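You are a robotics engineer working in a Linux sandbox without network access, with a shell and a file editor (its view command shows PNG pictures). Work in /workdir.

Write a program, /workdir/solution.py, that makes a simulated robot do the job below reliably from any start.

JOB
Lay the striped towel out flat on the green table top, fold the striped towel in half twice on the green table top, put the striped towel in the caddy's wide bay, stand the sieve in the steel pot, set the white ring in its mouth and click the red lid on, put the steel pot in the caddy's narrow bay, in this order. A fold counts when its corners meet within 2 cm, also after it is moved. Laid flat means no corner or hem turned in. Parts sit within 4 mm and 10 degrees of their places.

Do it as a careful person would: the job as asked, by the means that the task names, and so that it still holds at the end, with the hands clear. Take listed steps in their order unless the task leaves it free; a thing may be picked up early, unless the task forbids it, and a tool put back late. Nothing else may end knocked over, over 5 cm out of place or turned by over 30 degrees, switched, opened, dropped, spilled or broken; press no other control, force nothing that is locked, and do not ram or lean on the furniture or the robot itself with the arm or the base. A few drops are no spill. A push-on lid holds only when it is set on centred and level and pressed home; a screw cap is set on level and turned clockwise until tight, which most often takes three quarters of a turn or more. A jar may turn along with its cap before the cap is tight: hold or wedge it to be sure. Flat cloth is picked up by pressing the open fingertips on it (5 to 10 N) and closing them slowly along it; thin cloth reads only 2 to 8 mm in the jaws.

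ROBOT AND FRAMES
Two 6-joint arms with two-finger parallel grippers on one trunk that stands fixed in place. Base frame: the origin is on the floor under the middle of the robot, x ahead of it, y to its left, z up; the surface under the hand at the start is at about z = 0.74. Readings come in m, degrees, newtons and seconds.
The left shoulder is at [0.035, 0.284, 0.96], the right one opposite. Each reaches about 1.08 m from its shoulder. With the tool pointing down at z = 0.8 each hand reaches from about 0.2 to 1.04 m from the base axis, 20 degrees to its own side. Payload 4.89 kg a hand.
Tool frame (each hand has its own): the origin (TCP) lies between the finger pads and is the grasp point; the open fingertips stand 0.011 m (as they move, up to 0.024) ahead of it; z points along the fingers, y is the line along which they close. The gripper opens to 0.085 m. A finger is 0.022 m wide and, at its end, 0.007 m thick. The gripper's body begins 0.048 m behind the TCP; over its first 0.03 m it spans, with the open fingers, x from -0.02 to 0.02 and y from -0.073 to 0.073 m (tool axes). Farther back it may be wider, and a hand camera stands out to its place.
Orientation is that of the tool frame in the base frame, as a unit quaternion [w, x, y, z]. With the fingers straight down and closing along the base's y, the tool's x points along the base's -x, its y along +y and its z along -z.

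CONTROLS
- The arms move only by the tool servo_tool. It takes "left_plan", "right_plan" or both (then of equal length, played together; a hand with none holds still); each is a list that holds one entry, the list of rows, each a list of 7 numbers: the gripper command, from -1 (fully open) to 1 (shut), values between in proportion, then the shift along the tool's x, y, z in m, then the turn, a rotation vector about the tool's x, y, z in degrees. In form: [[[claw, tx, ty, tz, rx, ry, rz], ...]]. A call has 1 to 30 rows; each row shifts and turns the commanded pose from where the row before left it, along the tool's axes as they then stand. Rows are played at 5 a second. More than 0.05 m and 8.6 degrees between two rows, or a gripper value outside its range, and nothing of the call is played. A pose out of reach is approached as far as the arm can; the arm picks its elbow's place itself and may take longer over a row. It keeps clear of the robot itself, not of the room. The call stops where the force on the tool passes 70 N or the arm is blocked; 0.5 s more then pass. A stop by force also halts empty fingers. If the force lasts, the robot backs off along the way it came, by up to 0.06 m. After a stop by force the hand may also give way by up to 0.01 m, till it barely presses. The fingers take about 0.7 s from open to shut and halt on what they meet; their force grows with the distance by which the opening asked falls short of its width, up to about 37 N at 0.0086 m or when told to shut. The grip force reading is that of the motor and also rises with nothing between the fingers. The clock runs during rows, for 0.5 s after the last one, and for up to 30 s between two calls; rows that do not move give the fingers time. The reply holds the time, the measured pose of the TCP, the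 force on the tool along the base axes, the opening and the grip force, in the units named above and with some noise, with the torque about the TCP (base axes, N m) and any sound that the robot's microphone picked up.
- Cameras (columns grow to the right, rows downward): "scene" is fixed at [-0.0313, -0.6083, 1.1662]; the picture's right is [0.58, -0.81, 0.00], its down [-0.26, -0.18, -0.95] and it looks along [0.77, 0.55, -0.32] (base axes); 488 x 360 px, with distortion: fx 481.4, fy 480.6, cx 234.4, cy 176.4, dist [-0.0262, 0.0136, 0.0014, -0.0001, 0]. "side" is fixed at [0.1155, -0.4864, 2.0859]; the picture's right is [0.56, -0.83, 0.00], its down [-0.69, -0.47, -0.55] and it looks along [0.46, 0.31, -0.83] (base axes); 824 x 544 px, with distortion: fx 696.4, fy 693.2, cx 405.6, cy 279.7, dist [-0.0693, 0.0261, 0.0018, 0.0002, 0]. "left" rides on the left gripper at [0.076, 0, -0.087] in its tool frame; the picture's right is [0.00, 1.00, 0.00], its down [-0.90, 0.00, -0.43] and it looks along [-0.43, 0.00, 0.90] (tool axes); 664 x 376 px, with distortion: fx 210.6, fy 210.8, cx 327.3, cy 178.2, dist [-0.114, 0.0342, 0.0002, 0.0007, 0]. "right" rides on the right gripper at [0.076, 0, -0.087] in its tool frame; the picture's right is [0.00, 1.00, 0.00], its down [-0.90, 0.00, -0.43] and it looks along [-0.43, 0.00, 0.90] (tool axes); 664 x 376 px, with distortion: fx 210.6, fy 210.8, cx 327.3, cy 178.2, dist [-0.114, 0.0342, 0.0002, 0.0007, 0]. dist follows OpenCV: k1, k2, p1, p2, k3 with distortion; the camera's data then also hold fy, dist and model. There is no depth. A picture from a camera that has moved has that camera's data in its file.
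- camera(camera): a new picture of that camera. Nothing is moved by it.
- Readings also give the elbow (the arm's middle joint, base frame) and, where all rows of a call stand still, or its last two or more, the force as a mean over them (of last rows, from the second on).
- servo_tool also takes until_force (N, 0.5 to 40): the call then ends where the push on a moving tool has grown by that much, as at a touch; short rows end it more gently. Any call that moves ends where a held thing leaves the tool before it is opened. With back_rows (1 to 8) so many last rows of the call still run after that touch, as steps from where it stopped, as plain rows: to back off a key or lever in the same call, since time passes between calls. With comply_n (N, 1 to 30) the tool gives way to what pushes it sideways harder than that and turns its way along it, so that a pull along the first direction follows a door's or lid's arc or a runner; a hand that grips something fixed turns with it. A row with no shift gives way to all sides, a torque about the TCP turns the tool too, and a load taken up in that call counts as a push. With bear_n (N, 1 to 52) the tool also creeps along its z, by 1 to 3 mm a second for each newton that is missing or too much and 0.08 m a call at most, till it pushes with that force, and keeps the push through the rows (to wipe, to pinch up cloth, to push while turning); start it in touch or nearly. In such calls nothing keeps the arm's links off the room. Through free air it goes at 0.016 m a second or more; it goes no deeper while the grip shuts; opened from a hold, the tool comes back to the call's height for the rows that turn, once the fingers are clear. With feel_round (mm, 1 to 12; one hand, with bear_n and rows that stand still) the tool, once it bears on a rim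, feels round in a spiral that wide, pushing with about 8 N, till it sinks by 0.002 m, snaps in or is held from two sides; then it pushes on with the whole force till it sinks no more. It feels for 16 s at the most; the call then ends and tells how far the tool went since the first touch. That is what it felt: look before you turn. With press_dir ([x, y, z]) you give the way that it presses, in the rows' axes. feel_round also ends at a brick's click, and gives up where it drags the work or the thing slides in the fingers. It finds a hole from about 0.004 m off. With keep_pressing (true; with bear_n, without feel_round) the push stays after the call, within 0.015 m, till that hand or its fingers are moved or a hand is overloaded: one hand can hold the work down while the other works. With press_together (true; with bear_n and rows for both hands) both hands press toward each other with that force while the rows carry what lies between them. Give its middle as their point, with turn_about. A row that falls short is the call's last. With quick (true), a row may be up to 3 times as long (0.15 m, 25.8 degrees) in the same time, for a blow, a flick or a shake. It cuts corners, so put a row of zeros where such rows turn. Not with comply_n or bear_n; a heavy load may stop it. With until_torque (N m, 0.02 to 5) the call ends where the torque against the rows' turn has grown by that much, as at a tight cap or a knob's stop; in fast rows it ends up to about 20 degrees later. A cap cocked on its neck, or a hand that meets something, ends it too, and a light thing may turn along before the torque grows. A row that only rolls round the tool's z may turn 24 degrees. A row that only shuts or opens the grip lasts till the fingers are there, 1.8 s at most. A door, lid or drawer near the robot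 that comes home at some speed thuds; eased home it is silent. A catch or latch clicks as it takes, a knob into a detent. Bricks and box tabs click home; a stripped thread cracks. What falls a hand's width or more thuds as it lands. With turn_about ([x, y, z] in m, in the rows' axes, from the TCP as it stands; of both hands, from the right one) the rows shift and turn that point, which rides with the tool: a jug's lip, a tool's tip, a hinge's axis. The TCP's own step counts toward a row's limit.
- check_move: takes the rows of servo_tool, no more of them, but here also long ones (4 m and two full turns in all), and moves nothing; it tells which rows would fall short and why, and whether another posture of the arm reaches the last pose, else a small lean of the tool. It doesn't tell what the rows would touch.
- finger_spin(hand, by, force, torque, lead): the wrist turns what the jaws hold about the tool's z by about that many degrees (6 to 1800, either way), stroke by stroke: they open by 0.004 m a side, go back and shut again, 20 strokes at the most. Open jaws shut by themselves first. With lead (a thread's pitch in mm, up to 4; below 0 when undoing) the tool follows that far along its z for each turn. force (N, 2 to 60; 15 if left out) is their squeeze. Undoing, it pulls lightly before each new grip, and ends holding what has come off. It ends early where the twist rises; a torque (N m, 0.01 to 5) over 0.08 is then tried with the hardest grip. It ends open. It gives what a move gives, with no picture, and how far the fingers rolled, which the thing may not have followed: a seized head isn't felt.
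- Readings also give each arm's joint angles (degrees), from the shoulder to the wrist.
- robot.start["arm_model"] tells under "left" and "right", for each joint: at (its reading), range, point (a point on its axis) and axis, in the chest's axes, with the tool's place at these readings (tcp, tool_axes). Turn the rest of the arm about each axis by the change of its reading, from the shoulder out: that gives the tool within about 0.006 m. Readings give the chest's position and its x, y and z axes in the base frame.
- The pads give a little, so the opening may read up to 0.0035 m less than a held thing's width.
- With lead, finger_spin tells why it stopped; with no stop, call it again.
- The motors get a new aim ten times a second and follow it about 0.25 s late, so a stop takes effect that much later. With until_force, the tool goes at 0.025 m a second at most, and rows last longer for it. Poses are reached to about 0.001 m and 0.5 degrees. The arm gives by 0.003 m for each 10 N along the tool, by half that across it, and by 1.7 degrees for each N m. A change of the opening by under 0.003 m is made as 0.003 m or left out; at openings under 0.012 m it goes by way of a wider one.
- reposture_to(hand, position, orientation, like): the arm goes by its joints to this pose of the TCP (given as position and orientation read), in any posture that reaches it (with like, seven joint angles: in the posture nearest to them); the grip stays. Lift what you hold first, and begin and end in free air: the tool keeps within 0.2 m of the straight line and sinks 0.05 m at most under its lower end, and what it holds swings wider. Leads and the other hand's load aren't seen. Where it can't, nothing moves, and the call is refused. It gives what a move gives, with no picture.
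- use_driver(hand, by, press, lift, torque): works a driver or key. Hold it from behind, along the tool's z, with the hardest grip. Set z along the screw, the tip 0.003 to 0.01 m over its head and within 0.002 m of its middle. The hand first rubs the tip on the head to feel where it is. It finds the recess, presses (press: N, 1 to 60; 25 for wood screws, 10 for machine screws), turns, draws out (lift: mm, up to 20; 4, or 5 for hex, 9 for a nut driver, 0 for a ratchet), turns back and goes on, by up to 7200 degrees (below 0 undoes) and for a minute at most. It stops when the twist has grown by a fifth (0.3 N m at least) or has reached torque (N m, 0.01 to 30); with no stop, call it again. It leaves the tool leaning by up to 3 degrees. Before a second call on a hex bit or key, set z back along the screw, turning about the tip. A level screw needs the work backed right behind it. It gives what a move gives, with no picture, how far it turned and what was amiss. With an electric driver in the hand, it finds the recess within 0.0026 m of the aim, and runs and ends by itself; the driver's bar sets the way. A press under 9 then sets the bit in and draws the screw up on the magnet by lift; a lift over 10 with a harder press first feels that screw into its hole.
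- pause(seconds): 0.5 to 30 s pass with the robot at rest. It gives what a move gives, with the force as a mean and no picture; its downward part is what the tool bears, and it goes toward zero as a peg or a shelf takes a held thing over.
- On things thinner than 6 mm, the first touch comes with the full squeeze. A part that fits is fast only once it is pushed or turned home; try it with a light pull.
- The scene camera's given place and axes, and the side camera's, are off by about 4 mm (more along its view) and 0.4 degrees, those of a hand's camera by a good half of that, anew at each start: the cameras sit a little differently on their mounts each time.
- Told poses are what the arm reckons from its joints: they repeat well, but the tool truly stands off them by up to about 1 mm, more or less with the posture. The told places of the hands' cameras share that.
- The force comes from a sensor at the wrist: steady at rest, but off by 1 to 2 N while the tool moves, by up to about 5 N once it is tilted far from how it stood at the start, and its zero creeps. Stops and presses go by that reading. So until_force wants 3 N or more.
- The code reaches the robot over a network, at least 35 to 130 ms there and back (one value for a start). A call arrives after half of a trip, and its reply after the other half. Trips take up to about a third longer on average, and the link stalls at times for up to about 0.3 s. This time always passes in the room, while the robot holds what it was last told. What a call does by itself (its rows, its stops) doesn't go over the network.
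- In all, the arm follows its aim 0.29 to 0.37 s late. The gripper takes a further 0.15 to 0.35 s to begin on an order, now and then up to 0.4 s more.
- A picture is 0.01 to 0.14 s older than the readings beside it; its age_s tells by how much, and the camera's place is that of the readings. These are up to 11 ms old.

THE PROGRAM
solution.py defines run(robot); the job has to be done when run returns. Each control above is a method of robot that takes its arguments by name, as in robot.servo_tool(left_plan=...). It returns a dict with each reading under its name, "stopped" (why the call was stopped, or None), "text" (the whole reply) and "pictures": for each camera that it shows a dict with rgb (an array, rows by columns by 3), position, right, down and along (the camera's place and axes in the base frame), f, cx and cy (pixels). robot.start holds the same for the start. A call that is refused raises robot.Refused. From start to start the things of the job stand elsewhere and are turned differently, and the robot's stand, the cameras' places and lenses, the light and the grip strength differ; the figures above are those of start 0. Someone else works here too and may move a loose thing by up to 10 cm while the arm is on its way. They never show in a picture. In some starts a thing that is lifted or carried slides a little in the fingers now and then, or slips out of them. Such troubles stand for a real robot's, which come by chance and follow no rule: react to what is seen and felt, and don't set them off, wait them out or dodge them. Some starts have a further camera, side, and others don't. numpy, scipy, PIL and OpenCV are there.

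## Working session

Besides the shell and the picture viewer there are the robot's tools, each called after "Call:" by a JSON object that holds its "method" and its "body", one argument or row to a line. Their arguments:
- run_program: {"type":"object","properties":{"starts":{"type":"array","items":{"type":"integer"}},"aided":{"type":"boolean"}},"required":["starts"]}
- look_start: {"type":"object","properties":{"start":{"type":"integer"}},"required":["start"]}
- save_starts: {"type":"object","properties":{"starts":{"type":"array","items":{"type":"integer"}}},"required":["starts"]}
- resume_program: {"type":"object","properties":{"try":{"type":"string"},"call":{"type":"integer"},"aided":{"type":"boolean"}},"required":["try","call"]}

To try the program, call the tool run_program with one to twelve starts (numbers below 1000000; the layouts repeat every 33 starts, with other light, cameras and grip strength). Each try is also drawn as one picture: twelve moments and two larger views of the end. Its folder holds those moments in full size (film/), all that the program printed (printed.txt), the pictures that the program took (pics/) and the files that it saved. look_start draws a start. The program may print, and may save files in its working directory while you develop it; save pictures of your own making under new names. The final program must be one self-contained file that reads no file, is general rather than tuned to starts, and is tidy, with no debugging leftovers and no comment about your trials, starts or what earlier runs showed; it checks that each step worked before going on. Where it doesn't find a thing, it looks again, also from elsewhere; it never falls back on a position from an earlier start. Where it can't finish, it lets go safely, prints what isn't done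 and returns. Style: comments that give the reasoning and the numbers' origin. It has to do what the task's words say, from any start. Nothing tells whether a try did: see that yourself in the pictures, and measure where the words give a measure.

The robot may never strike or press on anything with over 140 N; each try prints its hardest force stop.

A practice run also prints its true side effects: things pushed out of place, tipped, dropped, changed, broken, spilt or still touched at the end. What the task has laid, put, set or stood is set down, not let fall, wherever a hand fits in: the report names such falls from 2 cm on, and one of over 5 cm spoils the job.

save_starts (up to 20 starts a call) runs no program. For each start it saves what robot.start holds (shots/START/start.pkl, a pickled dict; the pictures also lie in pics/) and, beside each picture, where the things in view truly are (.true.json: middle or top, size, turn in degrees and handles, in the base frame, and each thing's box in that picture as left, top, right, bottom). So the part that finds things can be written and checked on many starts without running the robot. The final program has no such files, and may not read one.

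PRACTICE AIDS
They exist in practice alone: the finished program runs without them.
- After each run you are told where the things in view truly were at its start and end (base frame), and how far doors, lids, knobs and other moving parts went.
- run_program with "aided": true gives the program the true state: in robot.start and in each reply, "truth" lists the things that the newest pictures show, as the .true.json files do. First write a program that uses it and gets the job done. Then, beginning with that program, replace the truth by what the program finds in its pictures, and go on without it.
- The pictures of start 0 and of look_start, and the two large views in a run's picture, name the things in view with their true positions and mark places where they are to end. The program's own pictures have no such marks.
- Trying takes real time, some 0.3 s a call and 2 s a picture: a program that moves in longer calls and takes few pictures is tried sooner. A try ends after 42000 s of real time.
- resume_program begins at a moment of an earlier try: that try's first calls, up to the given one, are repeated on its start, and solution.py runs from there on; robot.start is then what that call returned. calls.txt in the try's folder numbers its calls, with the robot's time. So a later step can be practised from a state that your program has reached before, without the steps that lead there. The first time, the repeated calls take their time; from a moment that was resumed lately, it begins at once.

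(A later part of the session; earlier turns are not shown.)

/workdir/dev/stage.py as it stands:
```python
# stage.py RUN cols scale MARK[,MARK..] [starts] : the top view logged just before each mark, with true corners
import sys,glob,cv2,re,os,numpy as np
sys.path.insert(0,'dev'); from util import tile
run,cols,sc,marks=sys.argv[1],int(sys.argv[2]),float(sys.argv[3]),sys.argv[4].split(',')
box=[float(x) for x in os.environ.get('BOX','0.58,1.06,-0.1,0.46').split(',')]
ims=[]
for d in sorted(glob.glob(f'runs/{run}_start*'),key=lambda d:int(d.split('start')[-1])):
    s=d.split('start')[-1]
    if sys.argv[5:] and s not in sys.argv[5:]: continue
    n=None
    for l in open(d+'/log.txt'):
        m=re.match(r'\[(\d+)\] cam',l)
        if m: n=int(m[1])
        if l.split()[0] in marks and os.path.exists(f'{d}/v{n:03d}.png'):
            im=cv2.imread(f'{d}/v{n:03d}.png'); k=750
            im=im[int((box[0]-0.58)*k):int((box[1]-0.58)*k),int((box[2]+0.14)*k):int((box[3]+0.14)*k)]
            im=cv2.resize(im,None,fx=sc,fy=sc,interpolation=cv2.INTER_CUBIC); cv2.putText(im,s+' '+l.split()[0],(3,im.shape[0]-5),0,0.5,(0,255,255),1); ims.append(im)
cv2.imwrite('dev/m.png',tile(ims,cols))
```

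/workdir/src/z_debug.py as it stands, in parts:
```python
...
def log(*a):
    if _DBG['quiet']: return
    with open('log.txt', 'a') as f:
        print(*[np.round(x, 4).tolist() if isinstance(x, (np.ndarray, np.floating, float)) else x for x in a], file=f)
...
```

```bash
cd /workdir && grep -A1 "bear_n" runs/024_start9/log.txt | grep -v "^--" | cut -c1-420 | tail -24; echo; grep "bear_n" runs/024_start6/log.txt | cut -c1-420 | tail -8; grep -n "^15[5-9]\|^ *15[5-9]" runs/024_start9/calls.txt | cut -c1-300; tail -30 runs/024_start9/calls.txt | cut -c1-200
```

```text
[29] t=71.1 +3.1 10 rows {'bear_n': 7} | r [0.7583, 0.0124, 0.7645] e=[-1.1, -1.4, 1.7] F=[1.6, 1.1, 7.2] w=0.0031
[30] t=73.5 +2.4 8 rows  | l [0.7029, 0.3404, 1.0619] e=[-0.1, -0.5, -1.8] F=[-0.3, 0.6, -0.2] w=0.0027 | r [0.7028, -0.0496, 1.0616] e=[-0.2, 1.3, -2.1] F=[-0.2, 1.0, 0.2] w=0.0031
[38] t=92.6 +3.1 10 rows {'bear_n': 7} | l [0.8878, 0.3559, 0.7643] e=[-1.0, -0.6, 1.0] F=[-3.7, 1.8, 7.4] w=0.0122 | r [0.6975, 0.05, 0.7647] e=[-1.3, 0.3, 1.4] F=[-1.2, 2.2, 6.9] w=0.0024
[39] t=93.7 +1.1 pause | l [0.8878, 0.3558, 0.7642] e=[0.0, -0.1, 2.0] F=[-2.8, 2.3, 6.9] w=0.0122 | r [0.6975, 0.05, 0.7647] e=[0.0, 0.0, 2.1] F=[-1.4, 2.3, 7.0] w=0.0024
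[48] t=116.8 +4.7 10 rows {'bear_n': 7} | l [0.872, 0.3287, 0.764] e=[1.6, -0.8, 0.7] F=[2.6, 0.3, 7.7] w=0.0037 | r [0.844, -0.0403, 0.7647] e=[0.4, -0.1, 1.4] F=[1.3, -0.0, 7.8] w=0.0048
[49] t=119.4 +2.6 9 rows  | l [0.7014, 0.3319, 1.0609] e=[-1.6, 1.5, -2.8] F=[-0.2, -0.1, -0.1] w=0.0037 | r [0.7021, -0.0409, 1.0618] e=[-0.9, -0.5, -1.9] F=[-0.2, 0.5, 0.0] w=0.0048
[59] t=143.6 +3.2 10 rows {'bear_n': 7} | l [0.7534, 0.2088, 0.7654] e=[0.6, -0.4, 2.6] F=[0.7, -1.6, 7.3] w=0.0027
[60] t=150.0 +6.4 28 rows  | l [0.7418, 0.4102, 0.901] e=[-1.2, 0.2, -1.6] F=[-0.4, 0.1, -0.3] w=0.0027
[65] t=158.6 +3.2 10 rows {'bear_n': 7} | r [0.7433, 0.0271, 0.7647] e=[0.8, 0.1, 1.9] F=[2.3, 0.4, 7.4] w=0.0027
[66] t=160.9 +2.3 8 rows  | l [0.7023, 0.3338, 1.062] e=[-0.7, -0.0, -1.7] F=[-0.4, 0.8, -0.3] w=0.0027 | r [0.7017, -0.0444, 1.0623] e=[-1.3, -0.6, -1.4] F=[0.2, 0.2, 0.6] w=0.0027
[74] t=181.0 +3.4 10 rows {'bear_n': 7} | l [0.7017, 0.2538, 0.7658] e=[-1.0, 0.5, 2.5] F=[-1.8, -1.3, 7.6] w=0.002 | r [0.9004, -0.0696, 0.7635] e=[-1.9, -0.2, -0.2] F=[-3.3, -1.0, 6.8] w=0.0024
[75] t=183.8 +2.8 10 rows  | l [0.7032, 0.3351, 1.0628] e=[0.2, 0.0, -0.9] F=[-1.1, -0.1, -0.7] w=0.002 | r [0.7031, -0.0446, 1.0632] e=[0.1, 0.5, -0.5] F=[0.5, 0.7, 0.7] w=0.002
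[84] t=200.1 +2.2 7 rows {'bear_n': 4} | l [0.633, 0.336, 0.7654] e=[0.5, -0.1, 1.7] F=[0.8, 0.2, 4.4] w=0.0 | r [0.6334, -0.0322, 0.7649] e=[-0.1, 0.4, 1.2] F=[1.0, 1.8, 4.2] w=0.0
[85] t=201.5 +1.4 3 rows  | l [0.6321, 0.3359, 0.8235] e=[-0.9, -0.1, -0.7] F=[-1.1, 0.2, -0.3] w=0.0 | r [0.6331, -0.0325, 0.823] e=[-0.3, -0.3, -0.7] F=[0.0, 0.2, 0.9] w=0.0
[103] t=230.9 +2.1 7 rows {'bear_n': 4} | l [0.6329, 0.3352, 0.7653] e=[-0.1, 0.1, 1.6] F=[0.8, 0.1, 4.5] w=0.0 | r [0.6322, -0.0329, 0.7646] e=[-0.8, -0.5, 0.9] F=[0.9, 0.2, 3.5] w=0.0
[104] t=232.3 +1.4 3 rows  | l [0.6312, 0.3348, 0.8235] e=[-1.7, -0.4, -0.6] F=[-0.9, 0.3, -0.8] w=0.0 | r [0.6319, -0.0333, 0.823] e=[-0.3, -0.4, -0.4] F=[0.0, 0.2, 0.9] w=0.0
[125] t=262.4 +4.5 19 rows {'bear_n': 4} | l [0.9926, 0.2376, 0.7637] e=[-0.3, 0.1, -0.7] F=[-0.7, 1.5, 3.6] w=0.0503 | r [0.6735, 0.1475, 0.7622] e=[-0.5, -0.7, -0.6] F=[1.9, -0.6, 4.8] w=0.0503
[126] t=263.8 +1.4 3 rows  | l [0.9923, 0.2371, 0.8226] e=[-0.5, -0.5, 0.1] F=[-0.3, 0.4, -0.9] w=0.05 | r [0.6735, 0.1477, 0.8212] e=[-0.0, 0.2, 0.2] F=[-0.4, 0.3, 0.8] w=0.05
[136] t=274.8 +2.1 7 rows {'bear_n': 4} | l [0.6247, 0.1511, 0.7659] e=[0.3, -0.7, 0.2] F=[1.5, 0.1, 4.6] w=0.0
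[137] t=276.2 +1.4 3 rows  | l [0.6235, 0.1515, 0.8244] e=[-1.2, 0.4, -0.3] F=[-0.9, 0.2, -0.2] w=0.0
[158] t=307.5 +2.2 7 rows {'bear_n': 4} | r [0.6278, 0.1523, 0.7683] e=[0.2, 0.2, -1.4] F=[1.0, 0.6, 1.2] w=0.0
[159] t=308.6 +1.1 2 rows  | r [0.6278, 0.1523, 0.8278] e=[0.0, -0.0, 0.7] F=[0.5, 0.7, 0.7] w=0.0
[168] t=326.6 +2.1 7 rows {'bear_n': 4} | r [0.7856, 0.1709, 0.769] e=[-0.3, 1.0, -2.4] F=[-0.7, 0.9, 1.6] w=0.0
[169] t=327.8 +1.2 2 rows  | r [0.7854, 0.1705, 0.8275] e=[-0.2, -0.6, -0.3] F=[-0.5, 1.5, -0.2] w=0.0

[22] t=48.0 +3.1 10 rows {'bear_n': 7} | l [0.8952, 0.3948, 0.7667] e=[-1.7, -0.9, 3.4] F=[-1.8, 0.6, 6.8] w=0.002 | r [0.6899, 0.0982, 0.7654] e=[-0.7, 0.3, 2.1] F=[-0.2, 1.2, 7.2] w=0.002
[35] t=68.9 +2.1 7 rows {'bear_n': 4} | l [0.6283, 0.3495, 0.7663] e=[0.8, -0.3, 2.6] F=[0.9, 0.0, 4.4] w=0.0 | r [0.6324, -0.0199, 0.7652] e=[-1.1, 0.5, 1.5] F=[2.1, -0.2, 3.0] w=0.0
[57] t=99.0 +4.5 19 rows {'bear_n': 4} | l [0.9932, 0.2395, 0.7658] e=[-0.7, 1.5, 1.4] F=[-0.4, 0.7, 3.5] w=0.0475 | r [0.6718, 0.148, 0.7629] e=[0.3, -0.2, 0.1] F=[2.0, -1.4, 5.0] w=0.0504
[68] t=111.2 +2.1 7 rows {'bear_n': 4} | l [0.6255, 0.1482, 0.7668] e=[-0.7, -0.9, 1.1] F=[1.2, 0.4, 4.0] w=0.0
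[88] t=146.3 +6.7 30 rows {'bear_n': 4} | r [0.7394, 0.1783, 0.7592] e=[-0.6, 0.0, -3.0] F=[0.2, -1.3, 4.7] w=0.0704
[89] t=147.3 +1.0 2 rows {'bear_n': 4} | r [0.7394, 0.1784, 0.7592] e=[-0.6, 0.1, -3.0] F=[1.3, -0.1, 4.7] w=0.0704
[95] t=156.8 +2.1 7 rows {'bear_n': 4} | r [0.7399, 0.1746, 0.7594] e=[-0.1, 0.1, -2.8] F=[0.2, -1.3, 3.9] w=0.0704
[103] t=166.8 +2.1 7 rows {'bear_n': 4} | r [0.6282, 0.1449, 0.768] e=[0.4, 0.4, -1.7] F=[0.9, -0.5, 2.2] w=0.0
155:155 303.8 s servo_tool
156:156 303.9 s camera
157:157 305.3 s servo_tool
158:158 307.5 s servo_tool
159:159 308.6 s servo_tool
149 296.8 s servo_tool
150 296.9 s camera
151 298.7 s servo_tool
152 300.4 s servo_tool
153 300.5 s camera
154 301.5 s servo_tool
155 303.8 s servo_tool
156 303.9 s camera
157 305.3 s servo_tool
158 307.5 s servo_tool
159 308.6 s servo_tool
160 310.8 s servo_tool
161 313.2 s servo_tool
162 313.3 s camera
163 316.4 s servo_tool
164 316.5 s camera
165 320.5 s servo_tool
166 323.1 s servo_tool
167 324.5 s servo_tool
168 326.6 s servo_tool
169 327.8 s servo_tool
170 330.2 s servo_tool
171 330.3 s camera
172 331.4 s servo_tool
173 333.5 s servo_tool
174 333.6 s camera
175 336.0 s servo_tool
176 336.1 s camera
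177 339.1 s servo_tool
178 339.2 s camera
```

```bash
cd /workdir && cat > dev/offs.py <<'EOF'
# offs.py RUN : signed corner offsets (mm) at each stage
import sys,glob,re,numpy as np,ast
np.set_printoptions(linewidth=200,suppress=True)
def stages(d):
    last=None; out=[]; var=None
    for l in open(d+'/log.txt'):
        if l.startswith('{'): var=ast.literal_eval(l)
        m=re.match(r'\s+TRUE (\[\[.*?\]\])',l)
        if m: last=np.array(ast.literal_eval(m[1]))
        w=l.split()[0] if l.split() else ''
        if w in('FLAT','FOLD1','TURNED','FOLD2','TURNED2','STOWED'): out.append((w,last,l))
    return var,out
if __name__=='__main__':
  for run in sys.argv[1:]:
    for d in sorted(glob.glob(f'runs/{run}_start*'),key=lambda d:int(d.split('start')[-1])):
        var,st=stages(d); S={w:c for w,c,l in st}
        if 'FOLD1' not in S: continue
        f=S['FLAT']; o=np.argsort(f[:,0]); near=sorted(o[:2],key=lambda i:f[i,1]); far=sorted(o[2:],key=lambda i:f[i,1])
        # layers after fold 2, bottom to top: far-left, near-left, near-right, far-right
        order=[far[1],near[1],near[0],far[0]]
        c=S['FOLD1']; r=lambda v:np.round(1000*v).astype(int).tolist()
        s=f"{d.split('start')[-1]:>3} {' '.join(str(var.get(k)) for k in var if k not in('rounds',))} | F1 R {r(c[near[0]]-c[far[0]])} L {r(c[near[1]]-c[far[1]])} hemlen n/f {r(np.array([np.linalg.norm(f[near[0]]-f[near[1]]),np.linalg.norm(f[far[0]]-f[far[1]])]))}"
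        for w in('FOLD2','STOWED'):
            if w in S:
                c=S[w][order]; D=np.linalg.norm(c[:,None]-c,axis=-1).max()
                s+=f"\n        {w} {[r(x-c[0]) for x in c[1:]]} z0 {r(c[0,2]-0.74)} max {r(D)}"
        print(s)
EOF
python3 dev/offs.py 024
```

```text
  1 0.012 0.8 0.06 O False 0.012 | F1 R [-8, 0, 0] L [0, -4, 1] hemlen n/f [417, 406]
        FOLD2 [[-3, -2, 0], [-8, 8, 2], [-10, 5, 2]] z0 7 max 11
        STOWED [[2, 1, 3], [14, -8, 2], [25, 2, -5]] z0 17 max 26
  3 0.012 0.0 0.06 K True 0.0 | F1 R [-3, 4, 2] L [-2, 2, 16] hemlen n/f [416, 396]
        FOLD2 [[2, 3, 15], [-6, 5, 13], [-4, -1, 16]] z0 1 max 17
        STOWED [[2, 2, 6], [1, 3, 8], [-1, -4, 9]] z0 6 max 10
  4 0.012 0.0 0.06 O False 0.012 | F1 R [-4, 2, 4] L [-1, -12, 4] hemlen n/f [414, 412]
        FOLD2 [[-6, 3, 3], [-4, 4, 5], [-3, 1, 5]] z0 1 max 8
        STOWED [[6, 0, -4], [16, 1, -4], [20, 3, -2]] z0 16 max 20
  6 0.012 0.0 0.06 O False 0.012 | F1 R [-2, -10, -2] L [-7, -4, 6] hemlen n/f [415, 394]
        FOLD2 [[-6, 4, 2], [5, 2, 3], [-7, -3, 4]] z0 1 max 13
        STOWED [[7, -3, 4], [-5, -3, 4], [13, 2, 8]] z0 -2 max 19
  8 0.012 0.8 0.06 K True 0.0 | F1 R [-1, 0, 2] L [-4, 1, 2] hemlen n/f [402, 413]
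        FOLD2 [[1, 5, 1], [-11, -1, 8], [-11, 1, 9]] z0 1 max 15
        STOWED [[2, 3, 1], [4, 11, 7], [2, 10, 8]] z0 6 max 14
  9 0.012 0.0 0.06 K True 0.0 | F1 R [-3, 1, 1] L [3, -7, -1] hemlen n/f [415, 407]
        FOLD2 [[-6, -4, 0], [-4, 8, 6], [-8, 3, 3]] z0 3 max 14
        STOWED [[-6, -4, 0], [-8, 9, 7], [-18, 0, 1]] z0 3 max 18
 11 0.012 0.8 0.06 O False 0.012 | F1 R [-4, 4, 11] L [3, -1, 7] hemlen n/f [418, 411]
        FOLD2 [[0, -4, 1], [2, -1, 2], [1, -2, 7]] z0 2 max 7
        STOWED [[2, 3, 1], [8, 2, 3], [10, 3, 5]] z0 7 max 12
 12 0.012 0.8 0.06 O False 0.012 | F1 R [-3, 3, 6] L [-16, -9, 15] hemlen n/f [415, 412]
        FOLD2 [[-5, -3, 4], [4, 3, 2], [5, 1, 5]] z0 1 max 11
        STOWED [[4, 0, 2], [3, -6, 7], [5, -3, 9]] z0 6 max 11
 16 0.012 0.0 0.06 O False 0.012 | F1 R [-5, 2, 1] L [-1, -6, 10] hemlen n/f [414, 407]
        FOLD2 [[-6, -2, 3], [-2, 12, 4], [-7, 2, 4]] z0 3 max 15
        STOWED [[7, 4, 5], [8, -7, 7], [20, 2, 5]] z0 7 max 21
 18 0.012 0.8 0.06 K True 0.0 | F1 R [-10, 10, 0] L [-11, -5, 0] hemlen n/f [415, 409]
        FOLD2 [[-8, 4, 0], [-13, 8, 1], [-6, 1, 1]] z0 4 max 15
        STOWED [[-2, 6, 2], [-3, 5, 3], [-3, -14, 0]] z0 6 max 20
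 26 0.012 0.0 0.06 O False 0.012 | F1 R [-5, 3, 14] L [4, -2, 1] hemlen n/f [418, 407]
        FOLD2 [[-1, -5, 2], [0, 1, 3], [-4, -4, 14]] z0 1 max 15
        STOWED [[8, 4, -4], [8, 0, -3], [13, 3, 3]] z0 15 max 14
```

```bash
cd /workdir && BOX=0.58,0.98,-0.1,0.44 python3 dev/stage.py 024 4 0.95 FLAT,FOLD1 1 3 4 6 12 18
```

```text
(no output)
```

View /workdir/dev/m.png

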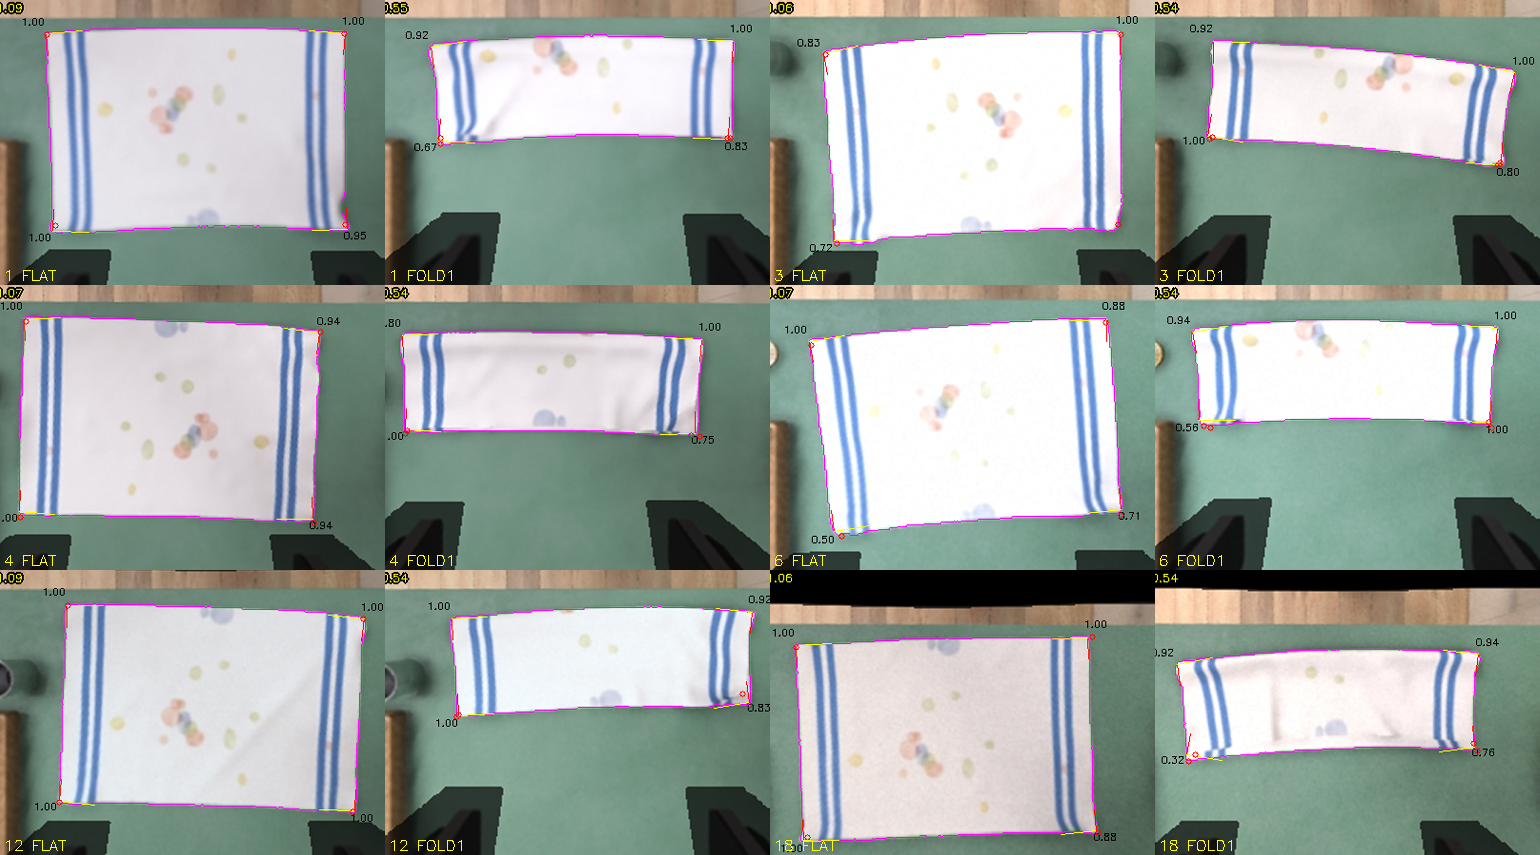

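```bash
cd /workdir && cat > dev/track.py <<'EOF'
# track.py RUN FROM TO : corner offsets at every picture between two marks
import sys,glob,re,numpy as np,ast
sys.path.insert(0,'dev'); from offs import stages
run,a,b=sys.argv[1:4]
for d in sorted(glob.glob(f'runs/{run}_start*'),key=lambda d:int(d.split('start')[-1])):
    if sys.argv[4:] and d.split('start')[-1] not in sys.argv[4:]: continue
    var,st=stages(d); S={w:c for w,c,l in st}
    if a not in S: continue
    f=S['FLAT']; o=np.argsort(f[:,0]); near=sorted(o[:2],key=lambda i:f[i,1]); far=sorted(o[2:],key=lambda i:f[i,1]); order=[far[1],near[1],near[0],far[0]]
    r=lambda v:np.round(1000*v).astype(int).tolist()
    print(d,var.get('stow')); on=False; prev=None; n=''
    for l in open(d+'/log.txt'):
        if l.startswith(a): on=True
        if l.startswith(b): break
        m=re.match(r'\[(\d+)\] cam',l)
        if m: n=m[1]
        m=re.match(r'\s+TRUE (\[\[.*?\]\])',l)
        if m and on and m[1]!=prev:
            prev=m[1]; c=np.array(ast.literal_eval(m[1]))[order]
            print('  ',n,r(c[0]),[r(x-c[0]) for x in c[1:]],'max',r(np.linalg.norm(c[:,None]-c,axis=-1).max()))
EOF
python3 dev/track.py 024 FOLD2 STOWED 1 3 4 8 11 12 16 18 26
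```

```text
runs/024_start1 O
   103 [858, 124, 747] [[-3, -2, 0], [-8, 8, 2], [-10, 5, 2]] max 11
   110 [628, 240, 747] [[4, 2, 0], [7, -8, 1], [10, -6, 3]] max 12
   119 [575, 237, 736] [[4, 3, 4], [7, -8, 9], [10, -4, 13]] max 17
   121 [574, 236, 734] [[4, 3, 5], [5, -8, 12], [11, 0, 8]] max 15
   124 [991, -98, 1043] [[3, 4, -4], [14, -8, -2], [13, 1, -9]] max 16
   127 [791, -101, 775] [[13, 4, 5], [23, -5, 5], [24, 5, -2]] max 25
   129 [781, -99, 757] [[2, 1, 3], [14, -8, 2], [25, 2, -5]] max 26
runs/024_start3 K
   102 [856, 128, 741] [[2, 3, 15], [-6, 5, 13], [-4, -1, 16]] max 17
   111 [794, 119, 741] [[0, 3, 14], [-7, 5, 13], [-6, -1, 15]] max 16
   113 [793, 119, 741] [[1, 3, 14], [-7, 5, 12], [-5, 0, 15]] max 16
   116 [1069, -179, 826] [[31, -28, -1], [32, -27, 8], [39, -40, 13]] max 57
   117 [1073, -187, 826] [[26, -20, -1], [27, -18, 8], [35, -32, 13]] max 49
   119 [1004, -227, 746] [[2, 2, 6], [1, 3, 8], [0, -3, 9]] max 9
   121 [1004, -227, 746] [[2, 2, 6], [1, 3, 8], [-1, -4, 9]] max 10
runs/024_start4 O
   126 [865, 122, 741] [[-6, 3, 3], [-4, 4, 5], [-3, 1, 5]] max 8
   133 [630, 237, 741] [[5, -2, 2], [4, -4, 3], [3, -1, 4]] max 6
   142 [581, 236, 734] [[4, -1, 6], [3, -3, 7], [2, -1, 9]] max 9
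   144 [579, 235, 738] [[5, 0, 4], [4, -1, 6], [4, 1, 7]] max 8
   147 [977, -153, 1034] [[11, 4, -6], [15, 3, -3], [18, 5, -2]] max 19
   148 [977, -153, 1034] [[11, 4, -6], [15, 3, -2], [18, 5, -2]] max 19
   150 [792, -153, 777] [[19, 5, 0], [19, 2, 2], [19, 5, 4]] max 20
   152 [781, -151, 756] [[6, 0, -4], [16, 1, -4], [20, 3, -2]] max 20
runs/024_start8 K
   150 [864, 124, 741] [[1, 5, 1], [-11, -1, 8], [-11, 1, 9]] max 15
   159 [797, 115, 741] [[1, 5, 1], [-11, -1, 8], [-11, 1, 10]] max 16
   161 [798, 115, 741] [[0, 5, 1], [-12, -1, 8], [-11, 1, 9]] max 15
   164 [1101, -209, 831] [[0, -12, 7], [16, -6, 10], [20, -8, 15]] max 26
   165 [1096, -210, 831] [[1, -12, 7], [16, -5, 10], [21, -8, 15]] max 27
   167 [996, -238, 746] [[2, 3, 1], [4, 11, 7], [2, 10, 8]] max 14
runs/024_start11 O
   106 [859, 135, 742] [[0, -4, 1], [2, -1, 2], [1, -2, 7]] max 7
   113 [625, 225, 742] [[0, 3, 1], [-1, 0, 2], [0, 3, 7]] max 8
   119 [643, 254, 742] [[2, 3, 1], [-1, 1, 2], [1, 3, 7]] max 8
   128 [583, 253, 738] [[1, 3, 1], [-1, 1, 2], [1, 4, 8]] max 9
   130 [582, 252, 736] [[0, 4, 2], [-2, 2, 3], [-1, 4, 10]] max 11
   133 [984, -152, 1033] [[2, 5, -2], [3, 3, 0], [13, 5, 4]] max 14
   136 [794, -151, 771] [[2, 3, -2], [5, 3, -2], [14, 5, 8]] max 17
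   138 [784, -149, 747] [[2, 3, 1], [8, 2, 3], [10, 3, 5]] max 12
runs/024_start12 O
   102 [859, 124, 741] [[-5, -3, 4], [4, 3, 2], [5, 1, 5]] max 11
   109 [635, 242, 741] [[5, 2, 3], [-4, -3, 2], [-4, -1, 4]] max 10
   118 [584, 241, 736] [[4, 1, 4], [-5, -4, 2], [-6, -1, 7]] max 11
   120 [582, 240, 737] [[3, 1, 3], [-5, -4, 2], [-6, -1, 8]] max 10
   123 [981, -97, 1031] [[11, 2, 0], [6, -3, 7], [12, -1, 9]] max 15
   126 [789, -98, 767] [[10, 2, 4], [11, -1, 11], [14, 1, 12]] max 18
   128 [777, -94, 746] [[4, 0, 2], [3, -6, 7], [5, -3, 9]] max 11
runs/024_start16 O
   103 [861, 121, 743] [[-6, -2, 3], [-2, 12, 4], [-7, 2, 4]] max 15
   110 [629, 241, 742] [[6, 2, 3], [1, -10, 3], [8, -2, 4]] max 13
   119 [575, 239, 734] [[6, 2, 10], [1, -10, 9], [9, -1, 11]] max 14
   121 [574, 238, 736] [[6, 3, 6], [1, -8, 8], [9, 0, 8]] max 12
   124 [979, -146, 1033] [[15, 2, -2], [15, -8, 3], [19, 0, -5]] max 20
   127 [796, -146, 777] [[7, 3, -1], [9, -7, 4], [12, 1, -6]] max 13
   129 [782, -146, 747] [[7, 4, 5], [8, -7, 7], [20, 2, 5]] max 21
runs/024_start18 K
   85 [920, 127, 744] [[-8, 4, 0], [-13, 8, 1], [-6, 1, 1]] max 15
   94 [846, 114, 743] [[-8, 4, 1], [-14, 7, 2], [-7, 0, 2]] max 16
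   96 [845, 115, 743] [[-8, 3, 1], [-14, 7, 2], [-7, 0, 2]] max 16
   99 [1123, -253, 834] [[13, 4, 2], [20, 8, 15], [36, -4, 14]] max 39
   100 [1122, -252, 834] [[15, 3, 2], [22, 7, 15], [33, -5, 14]] max 36
   102 [1047, -273, 746] [[-1, 6, 2], [-3, 5, 3], [-3, -14, 0]] max 20
   104 [1047, -273, 746] [[-2, 6, 2], [-3, 5, 3], [-3, -14, 0]] max 20
runs/024_start26 O
   87 [859, 130, 741] [[-1, -5, 2], [0, 1, 3], [-4, -4, 14]] max 15
   94 [632, 243, 741] [[2, 4, 2], [1, -1, 3], [6, 3, 13]] max 15
   103 [578, 241, 734] [[2, 4, 2], [0, 0, 4], [4, 3, 20]] max 21
   105 [576, 240, 735] [[1, 4, 7], [0, 0, 10], [6, 4, 21]] max 22
   108 [975, -53, 1029] [[12, 7, 5], [15, 4, 8], [26, 8, 7]] max 28
   109 [974, -53, 1029] [[12, 7, 4], [16, 4, 8], [27, 8, 7]] max 29
   111 [790, -53, 775] [[12, 7, 4], [17, 4, 8], [30, 7, 10]] max 32
   113 [781, -47, 755] [[8, 4, -4], [8, 0, -3], [13, 3, 3]] max 14
```

```bash
cd /workdir && CROP=110,270,220,440 python3 dev/pick2.py 024 8 0.87 'FOLD1' 0 -11,-10,-9,-8,-5,-4,-3,-2 3 11 12 16 26 8
```

```text
(no output)
```

View /workdir/dev/m.png

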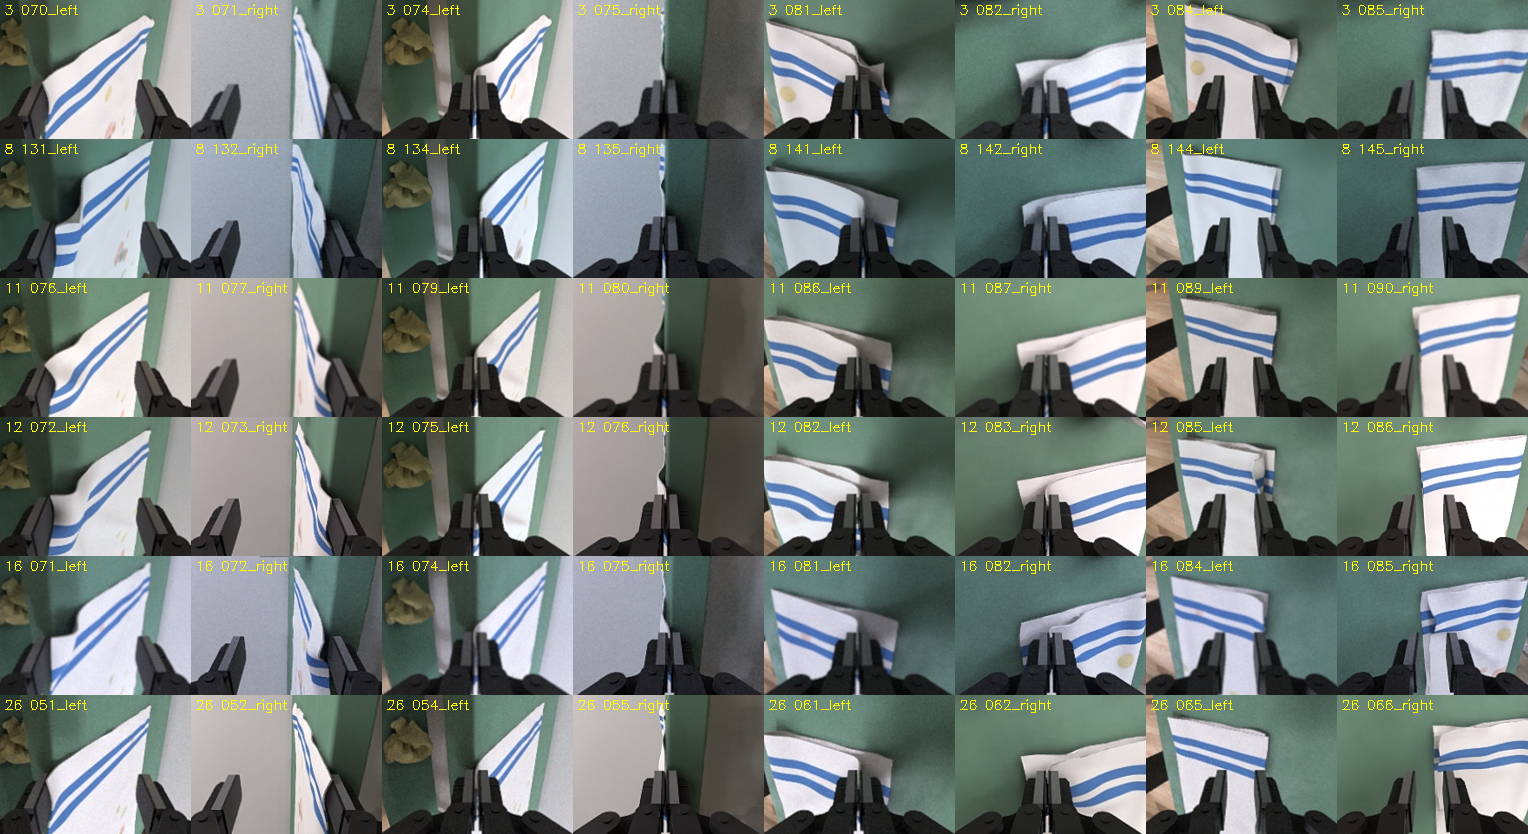

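```bash
cd /workdir && for s in 1 3 11 12 16 18 26; do echo "== $s"; awk '/^FLAT/{f=1} f' runs/024_start$s/log.txt | grep -E "^release|   lean" | tr '\n' ';' ; echo;  awk '/^FLAT/{f=1} f' runs/024_start$s/log.txt | grep -E "^\[[0-9]+\] t=.* 9 rows  \|" | grep -o "w=[0-9.]*" | tr '\n' ' '; echo; done; cat src/a_geom.py | sed -n 1,154p
```

```text
== 1
   lean left 60;   lean right 90;release left [0.756, 0.3654] -30.0;release right [0.7563, -0.0031] -23.0;   lean left 82;release left [0.8298, 0.179] -22.7474;   lean right 90;
w=0.0016 w=0.0016 w=0.0024 w=0.0044 
== 3
   lean left 60;   lean right 90;release left [0.7595, 0.3592] -30.0;release right [0.7665, -0.0002] -20.0;   lean left 84;release left [0.8292, 0.1799] -22.7212;   lean right 90;
w=0.002 w=0.0016 w=0.0024 w=0.0048 
== 11
   lean left 60;   lean right 90;release left [0.7553, 0.3526] -30.0;release right [0.7695, -0.0239] -22.0;   lean left 82;release left [0.8285, 0.1918] -23.7335;   lean right 90;
w=0.0021 w=0.0015 w=0.0024 w=0.0039 
== 12
   lean left 60;   lean right 90;release left [0.7518, 0.3917] -30.0;release right [0.7669, 0.0165] -18.0;   lean left 82;release left [0.8312, 0.18] -22.7314;   lean right 90;
w=0.0029 w=0.0016 w=0.0026 w=0.0038 
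== 16
   lean left 60;   lean right 88;release left [0.7563, 0.3437] -30.0;release right [0.7621, -0.0319] -24.0;   lean left 84;release left [0.8328, 0.1772] -21.7124;   lean right 90;
w=0.002 w=0.002 w=0.0023 w=0.0043 
== 18
   lean left 68;   lean right 90;release left [0.8131, 0.3323] -30.0;release right [0.814, -0.0348] -14.0;   lean left 88;release left [0.889, 0.1809] -9.8595;   lean right 90;
w=0.0017 w=0.0017 w=0.0023 w=0.0053 
== 26
   lean left 60;   lean right 90;release left [0.7579, 0.4399] -30.0;release right [0.7674, 0.0681] -12.0;   lean left 84;release left [0.8281, 0.1809] -22.735;   lean right 90;
w=0.0026 w=0.0016 w=0.0026 w=0.0038 
import cv2
import numpy as np
from scipy.spatial.transform import Rotation

# ----------------------------------------------------------------------------------------------
# Geometry. Lengths are in m, angles in degrees, all in the base frame.
# ----------------------------------------------------------------------------------------------

HANDS = ("left", "right")
TABLE_Z = 0.74                     # given with the task; every contact with the top is made by force
UP = np.array([0.0, 0.0, 1.0])
DOWN = np.diag([-1.0, 1.0, -1.0])  # fingers down, closing along y, camera on the robot's side
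OPEN = 0.085

# From the arm model: where each arm's first axis meets shoulder height, the sideways offset of the
# wrist, the two wrist links (the second with the hand), the upper arm and the forearm.
ARM_BASE = {"left": np.array([0.06, 0.42, 0.96]), "right": np.array([0.06, -0.42, 0.96])}
WRIST_OFFSET, WRIST_LINK, HAND_LENGTH = 0.127, 0.1, 0.242
UPPER_ARM, FOREARM = 0.425, 0.392
ARM_SPAN = 0.805                   # keeps the elbow some 20 degrees short of straight


class Trouble(Exception):
    """A step can't be finished; the text says what is amiss."""


def unit(v):
    v = np.asarray(v, float)
    return v / max(np.linalg.norm(v), 1e-9)


def dist(a, b):
    return float(np.linalg.norm(np.asarray(a, float) - np.asarray(b, float)))


def heading(deg):
    return np.array([np.cos(np.radians(deg)), np.sin(np.radians(deg))])


def bearing(v):
    return float(np.degrees(np.arctan2(v[1], v[0])))


def across(v):
    """v turned a quarter turn anticlockwise."""
    return np.array([-v[1], v[0]])


def wrap(deg, period=360.0):
    return (deg + period / 2) % period - period / 2


def at(xy, z):
    return np.array([xy[0], xy[1], z], float)


def turn(axis, deg):
    return Rotation.from_rotvec(unit(axis) * np.radians(deg)).as_matrix()


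def hand_axes(yaw=0.0, lean=0.0, toward=None):
    """Fingers down, turned by yaw, then leant so that they point to the bearing `toward`.

    Without `toward` the lean is about the closing line, which keeps both fingertips level.
    """
    h = heading(yaw if toward is None else toward)
    return turn([h[1], -h[0], 0], lean) @ turn(UP, yaw) @ DOWN


def tip_length(opening):
    """How far the fingertips stand ahead of the TCP: a 57 mm link, fitted to 0.011 and 0.024."""
    s = opening / 2 / 0.057 - 0.11
    return 0.024 - 0.057 * (1 - np.sqrt(1 - s * s))


def radial(hand, p):
    return bearing(np.asarray(p)[:2] - ARM_BASE[hand][:2])


def arm_heading(hand, p):
    """The bearing of upper arm and forearm; the wrist stands off their plane, toward the other arm."""
    swing = np.degrees(np.arcsin(min(1.0, WRIST_OFFSET / dist(p[:2], ARM_BASE[hand][:2]))))
    return radial(hand, p) + (swing if hand == "left" else -swing)


def arm_plane(hand, p, axes):
    """For a pose of the TCP: the way from shoulder to wrist, and the wrist's link, as (ahead, up)."""
    wrist = np.asarray(p) - HAND_LENGTH * axes[:, 2]
    along = heading(arm_heading(hand, wrist))
    link = unit(np.cross(axes[:, 2], at(across(along), 0)))
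    return [np.array([v[:2] @ along, v[2]]) for v in (wrist - ARM_BASE[hand] - WRIST_LINK * link, link)]


def reaches(hand, p, axes, spare=0.0):
    """Whether upper arm and forearm span the way to the wrist for this pose of the TCP."""
    return dist(arm_plane(hand, p, axes)[0], 0) < ARM_SPAN + spare


def wrist_pitch(hand, p, axes):
    """The angle of the wrist's first joint for this pose of the TCP; the joint ends at 273 degrees."""
    way, link = arm_plane(hand, p, axes)
    span = dist(way, 0)
    inner = np.arccos(min(1, (FOREARM ** 2 + span ** 2 - UPPER_ARM ** 2) / (2 * FOREARM * span)))
    return 90 - bearing(way) + np.degrees(inner) + bearing(link)


def within_reach(hand, p, axes, spare=0.0):
    """The axes, leant away from the shoulder by as little as it takes to get to p."""
    pivot = at(-across(heading(radial(hand, p))), 0)
    for lean in range(90):
        if reaches(hand, p, turn(pivot, lean) @ axes, spare):
            return turn(pivot, lean) @ axes
    return axes


def carry_pose(hand, p, yaw=0.0):
    """The most upright pose at p."""
    return np.array(p, float), within_reach(hand, p, hand_axes(yaw))


def view_pose(hand, xy, height):
    """The most upright pose that points at xy on the table from as far off as `height` is."""
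    pivot = at(-across(heading(radial(hand, xy))), 0)
    for lean in range(60):
        axes = turn(pivot, lean) @ DOWN
        p = at(xy, TABLE_Z) - (height - TABLE_Z) * axes[:, 2]
        if reaches(hand, p, axes):
            break
    return p, axes


def tilt_and_yaw(hand, p, axes):
    """An orientation as its tilt from straight down (a rotation vector) and its yaw. The last joint
    turns 175 degrees to each side of the arm's own heading, so the yaw is counted from there."""
    tilt = unit(np.cross(-UP, axes[:, 2])) * np.arccos(np.clip(-axes[2, 2], -1, 1))
    upright = Rotation.from_rotvec(-tilt).as_matrix() @ axes
    ahead = arm_heading(hand, p)
    return tilt, ahead + wrap(bearing(upright[:, 1]) - 90 - ahead)


def project(picture, points):
    """Pixels of points in a picture; NaN behind the camera or far outside its field."""
    d = np.asarray(points, float) - picture["position"]
    depth = d @ picture["along"]
    depth = np.where(depth > 1e-3, depth, np.nan)
    x, y = d @ picture["right"] / depth, d @ picture["down"] / depth
    k1, k2, p1, p2, k3 = picture["dist"]
    r2 = x * x + y * y
    k = np.where(r2 < 4.5, 1 + r2 * (k1 + r2 * (k2 + r2 * k3)), np.nan)
    u = x * k + 2 * p1 * x * y + p2 * (r2 + 2 * x * x)
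    v = y * k + p1 * (r2 + 2 * y * y) + 2 * p2 * x * y
    return np.stack([picture["cx"] + picture["f"] * u, picture["cy"] + picture["fy"] * v], -1)
```

```bash
cd /workdir && cat dev/seq.py | head -20; python3 dev/seq.py 0.3 11 024_start22 024_start8 024_start9 024_start4 024_start1; grep -E "^(hang|hem|trail|span|survey)" runs/024_start22/log.txt | cut -c1-200
```

```text
import sys,glob,cv2,numpy as np
sys.path.insert(0,'dev'); from util import tile
sc=float(sys.argv[1]); cols=int(sys.argv[2]); rows=[]
for d in sys.argv[3:]:
    ims=[]
    for f in sorted(glob.glob(f'runs/{d}/v*.png')):
        im=cv2.resize(cv2.imread(f),None,fx=sc,fy=sc,interpolation=cv2.INTER_AREA)
        cv2.putText(im,d.split('start')[-1],(im.shape[1]-45,14),0,0.45,(255,255,255),1); ims.append(im)
    if ims: rows.append(tile(ims,cols))
cv2.imwrite('dev/m.png',np.vstack(rows))
survey 0.653 -0.126 0.466 [0.823, 0.139]
hang [0.852, 0.164] 0.3474
trail [([0.876, 0.158], 0.88), ([0.695, 0.124], 1.0), ([0.714, 0.118], 0.0)] on_hem 1 (np.float64(169.0), -40)
span 0.3831 0.05
hang [0.7067, 0.1473] 0.8125
trail [([0.745, 0.062], 1.0), ([0.834, 0.064], 0.69), ([0.748, 0.058], 0.0)] on_hem 0 (np.float64(37.946766994297676), 0)
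span 0.3932 2.35
hem True [([0.793, 0.291], 1.0), ([0.945, -0.094], 0.5)] [(-68, 0), (142, -38)]
hem True [([0.946, 0.351], 0.54), ([1.015, -0.057], 0.57)] [(-80, 0), (-110, -38)]
hang [0.7827, 0.4598] 1.0
trail [([0.862, 0.082], 1.0), ([0.77, 0.08], 0.5), ([0.818, 0.078], 0.0)] on_hem 0 (np.float64(150.85618346518908), -30)
span 0.373 1.15
hem False [([0.872, 0.302], 0.0), ([0.851, -0.068], 0.66)] [(-93, 0), (87, 0)]
span 0.4388 3.0
hem False [([0.942, 0.384], 0.0), ([0.729, 0.032], 0.5)] [(59, 0), (59, 0)]
span 0.4134 1.9
```

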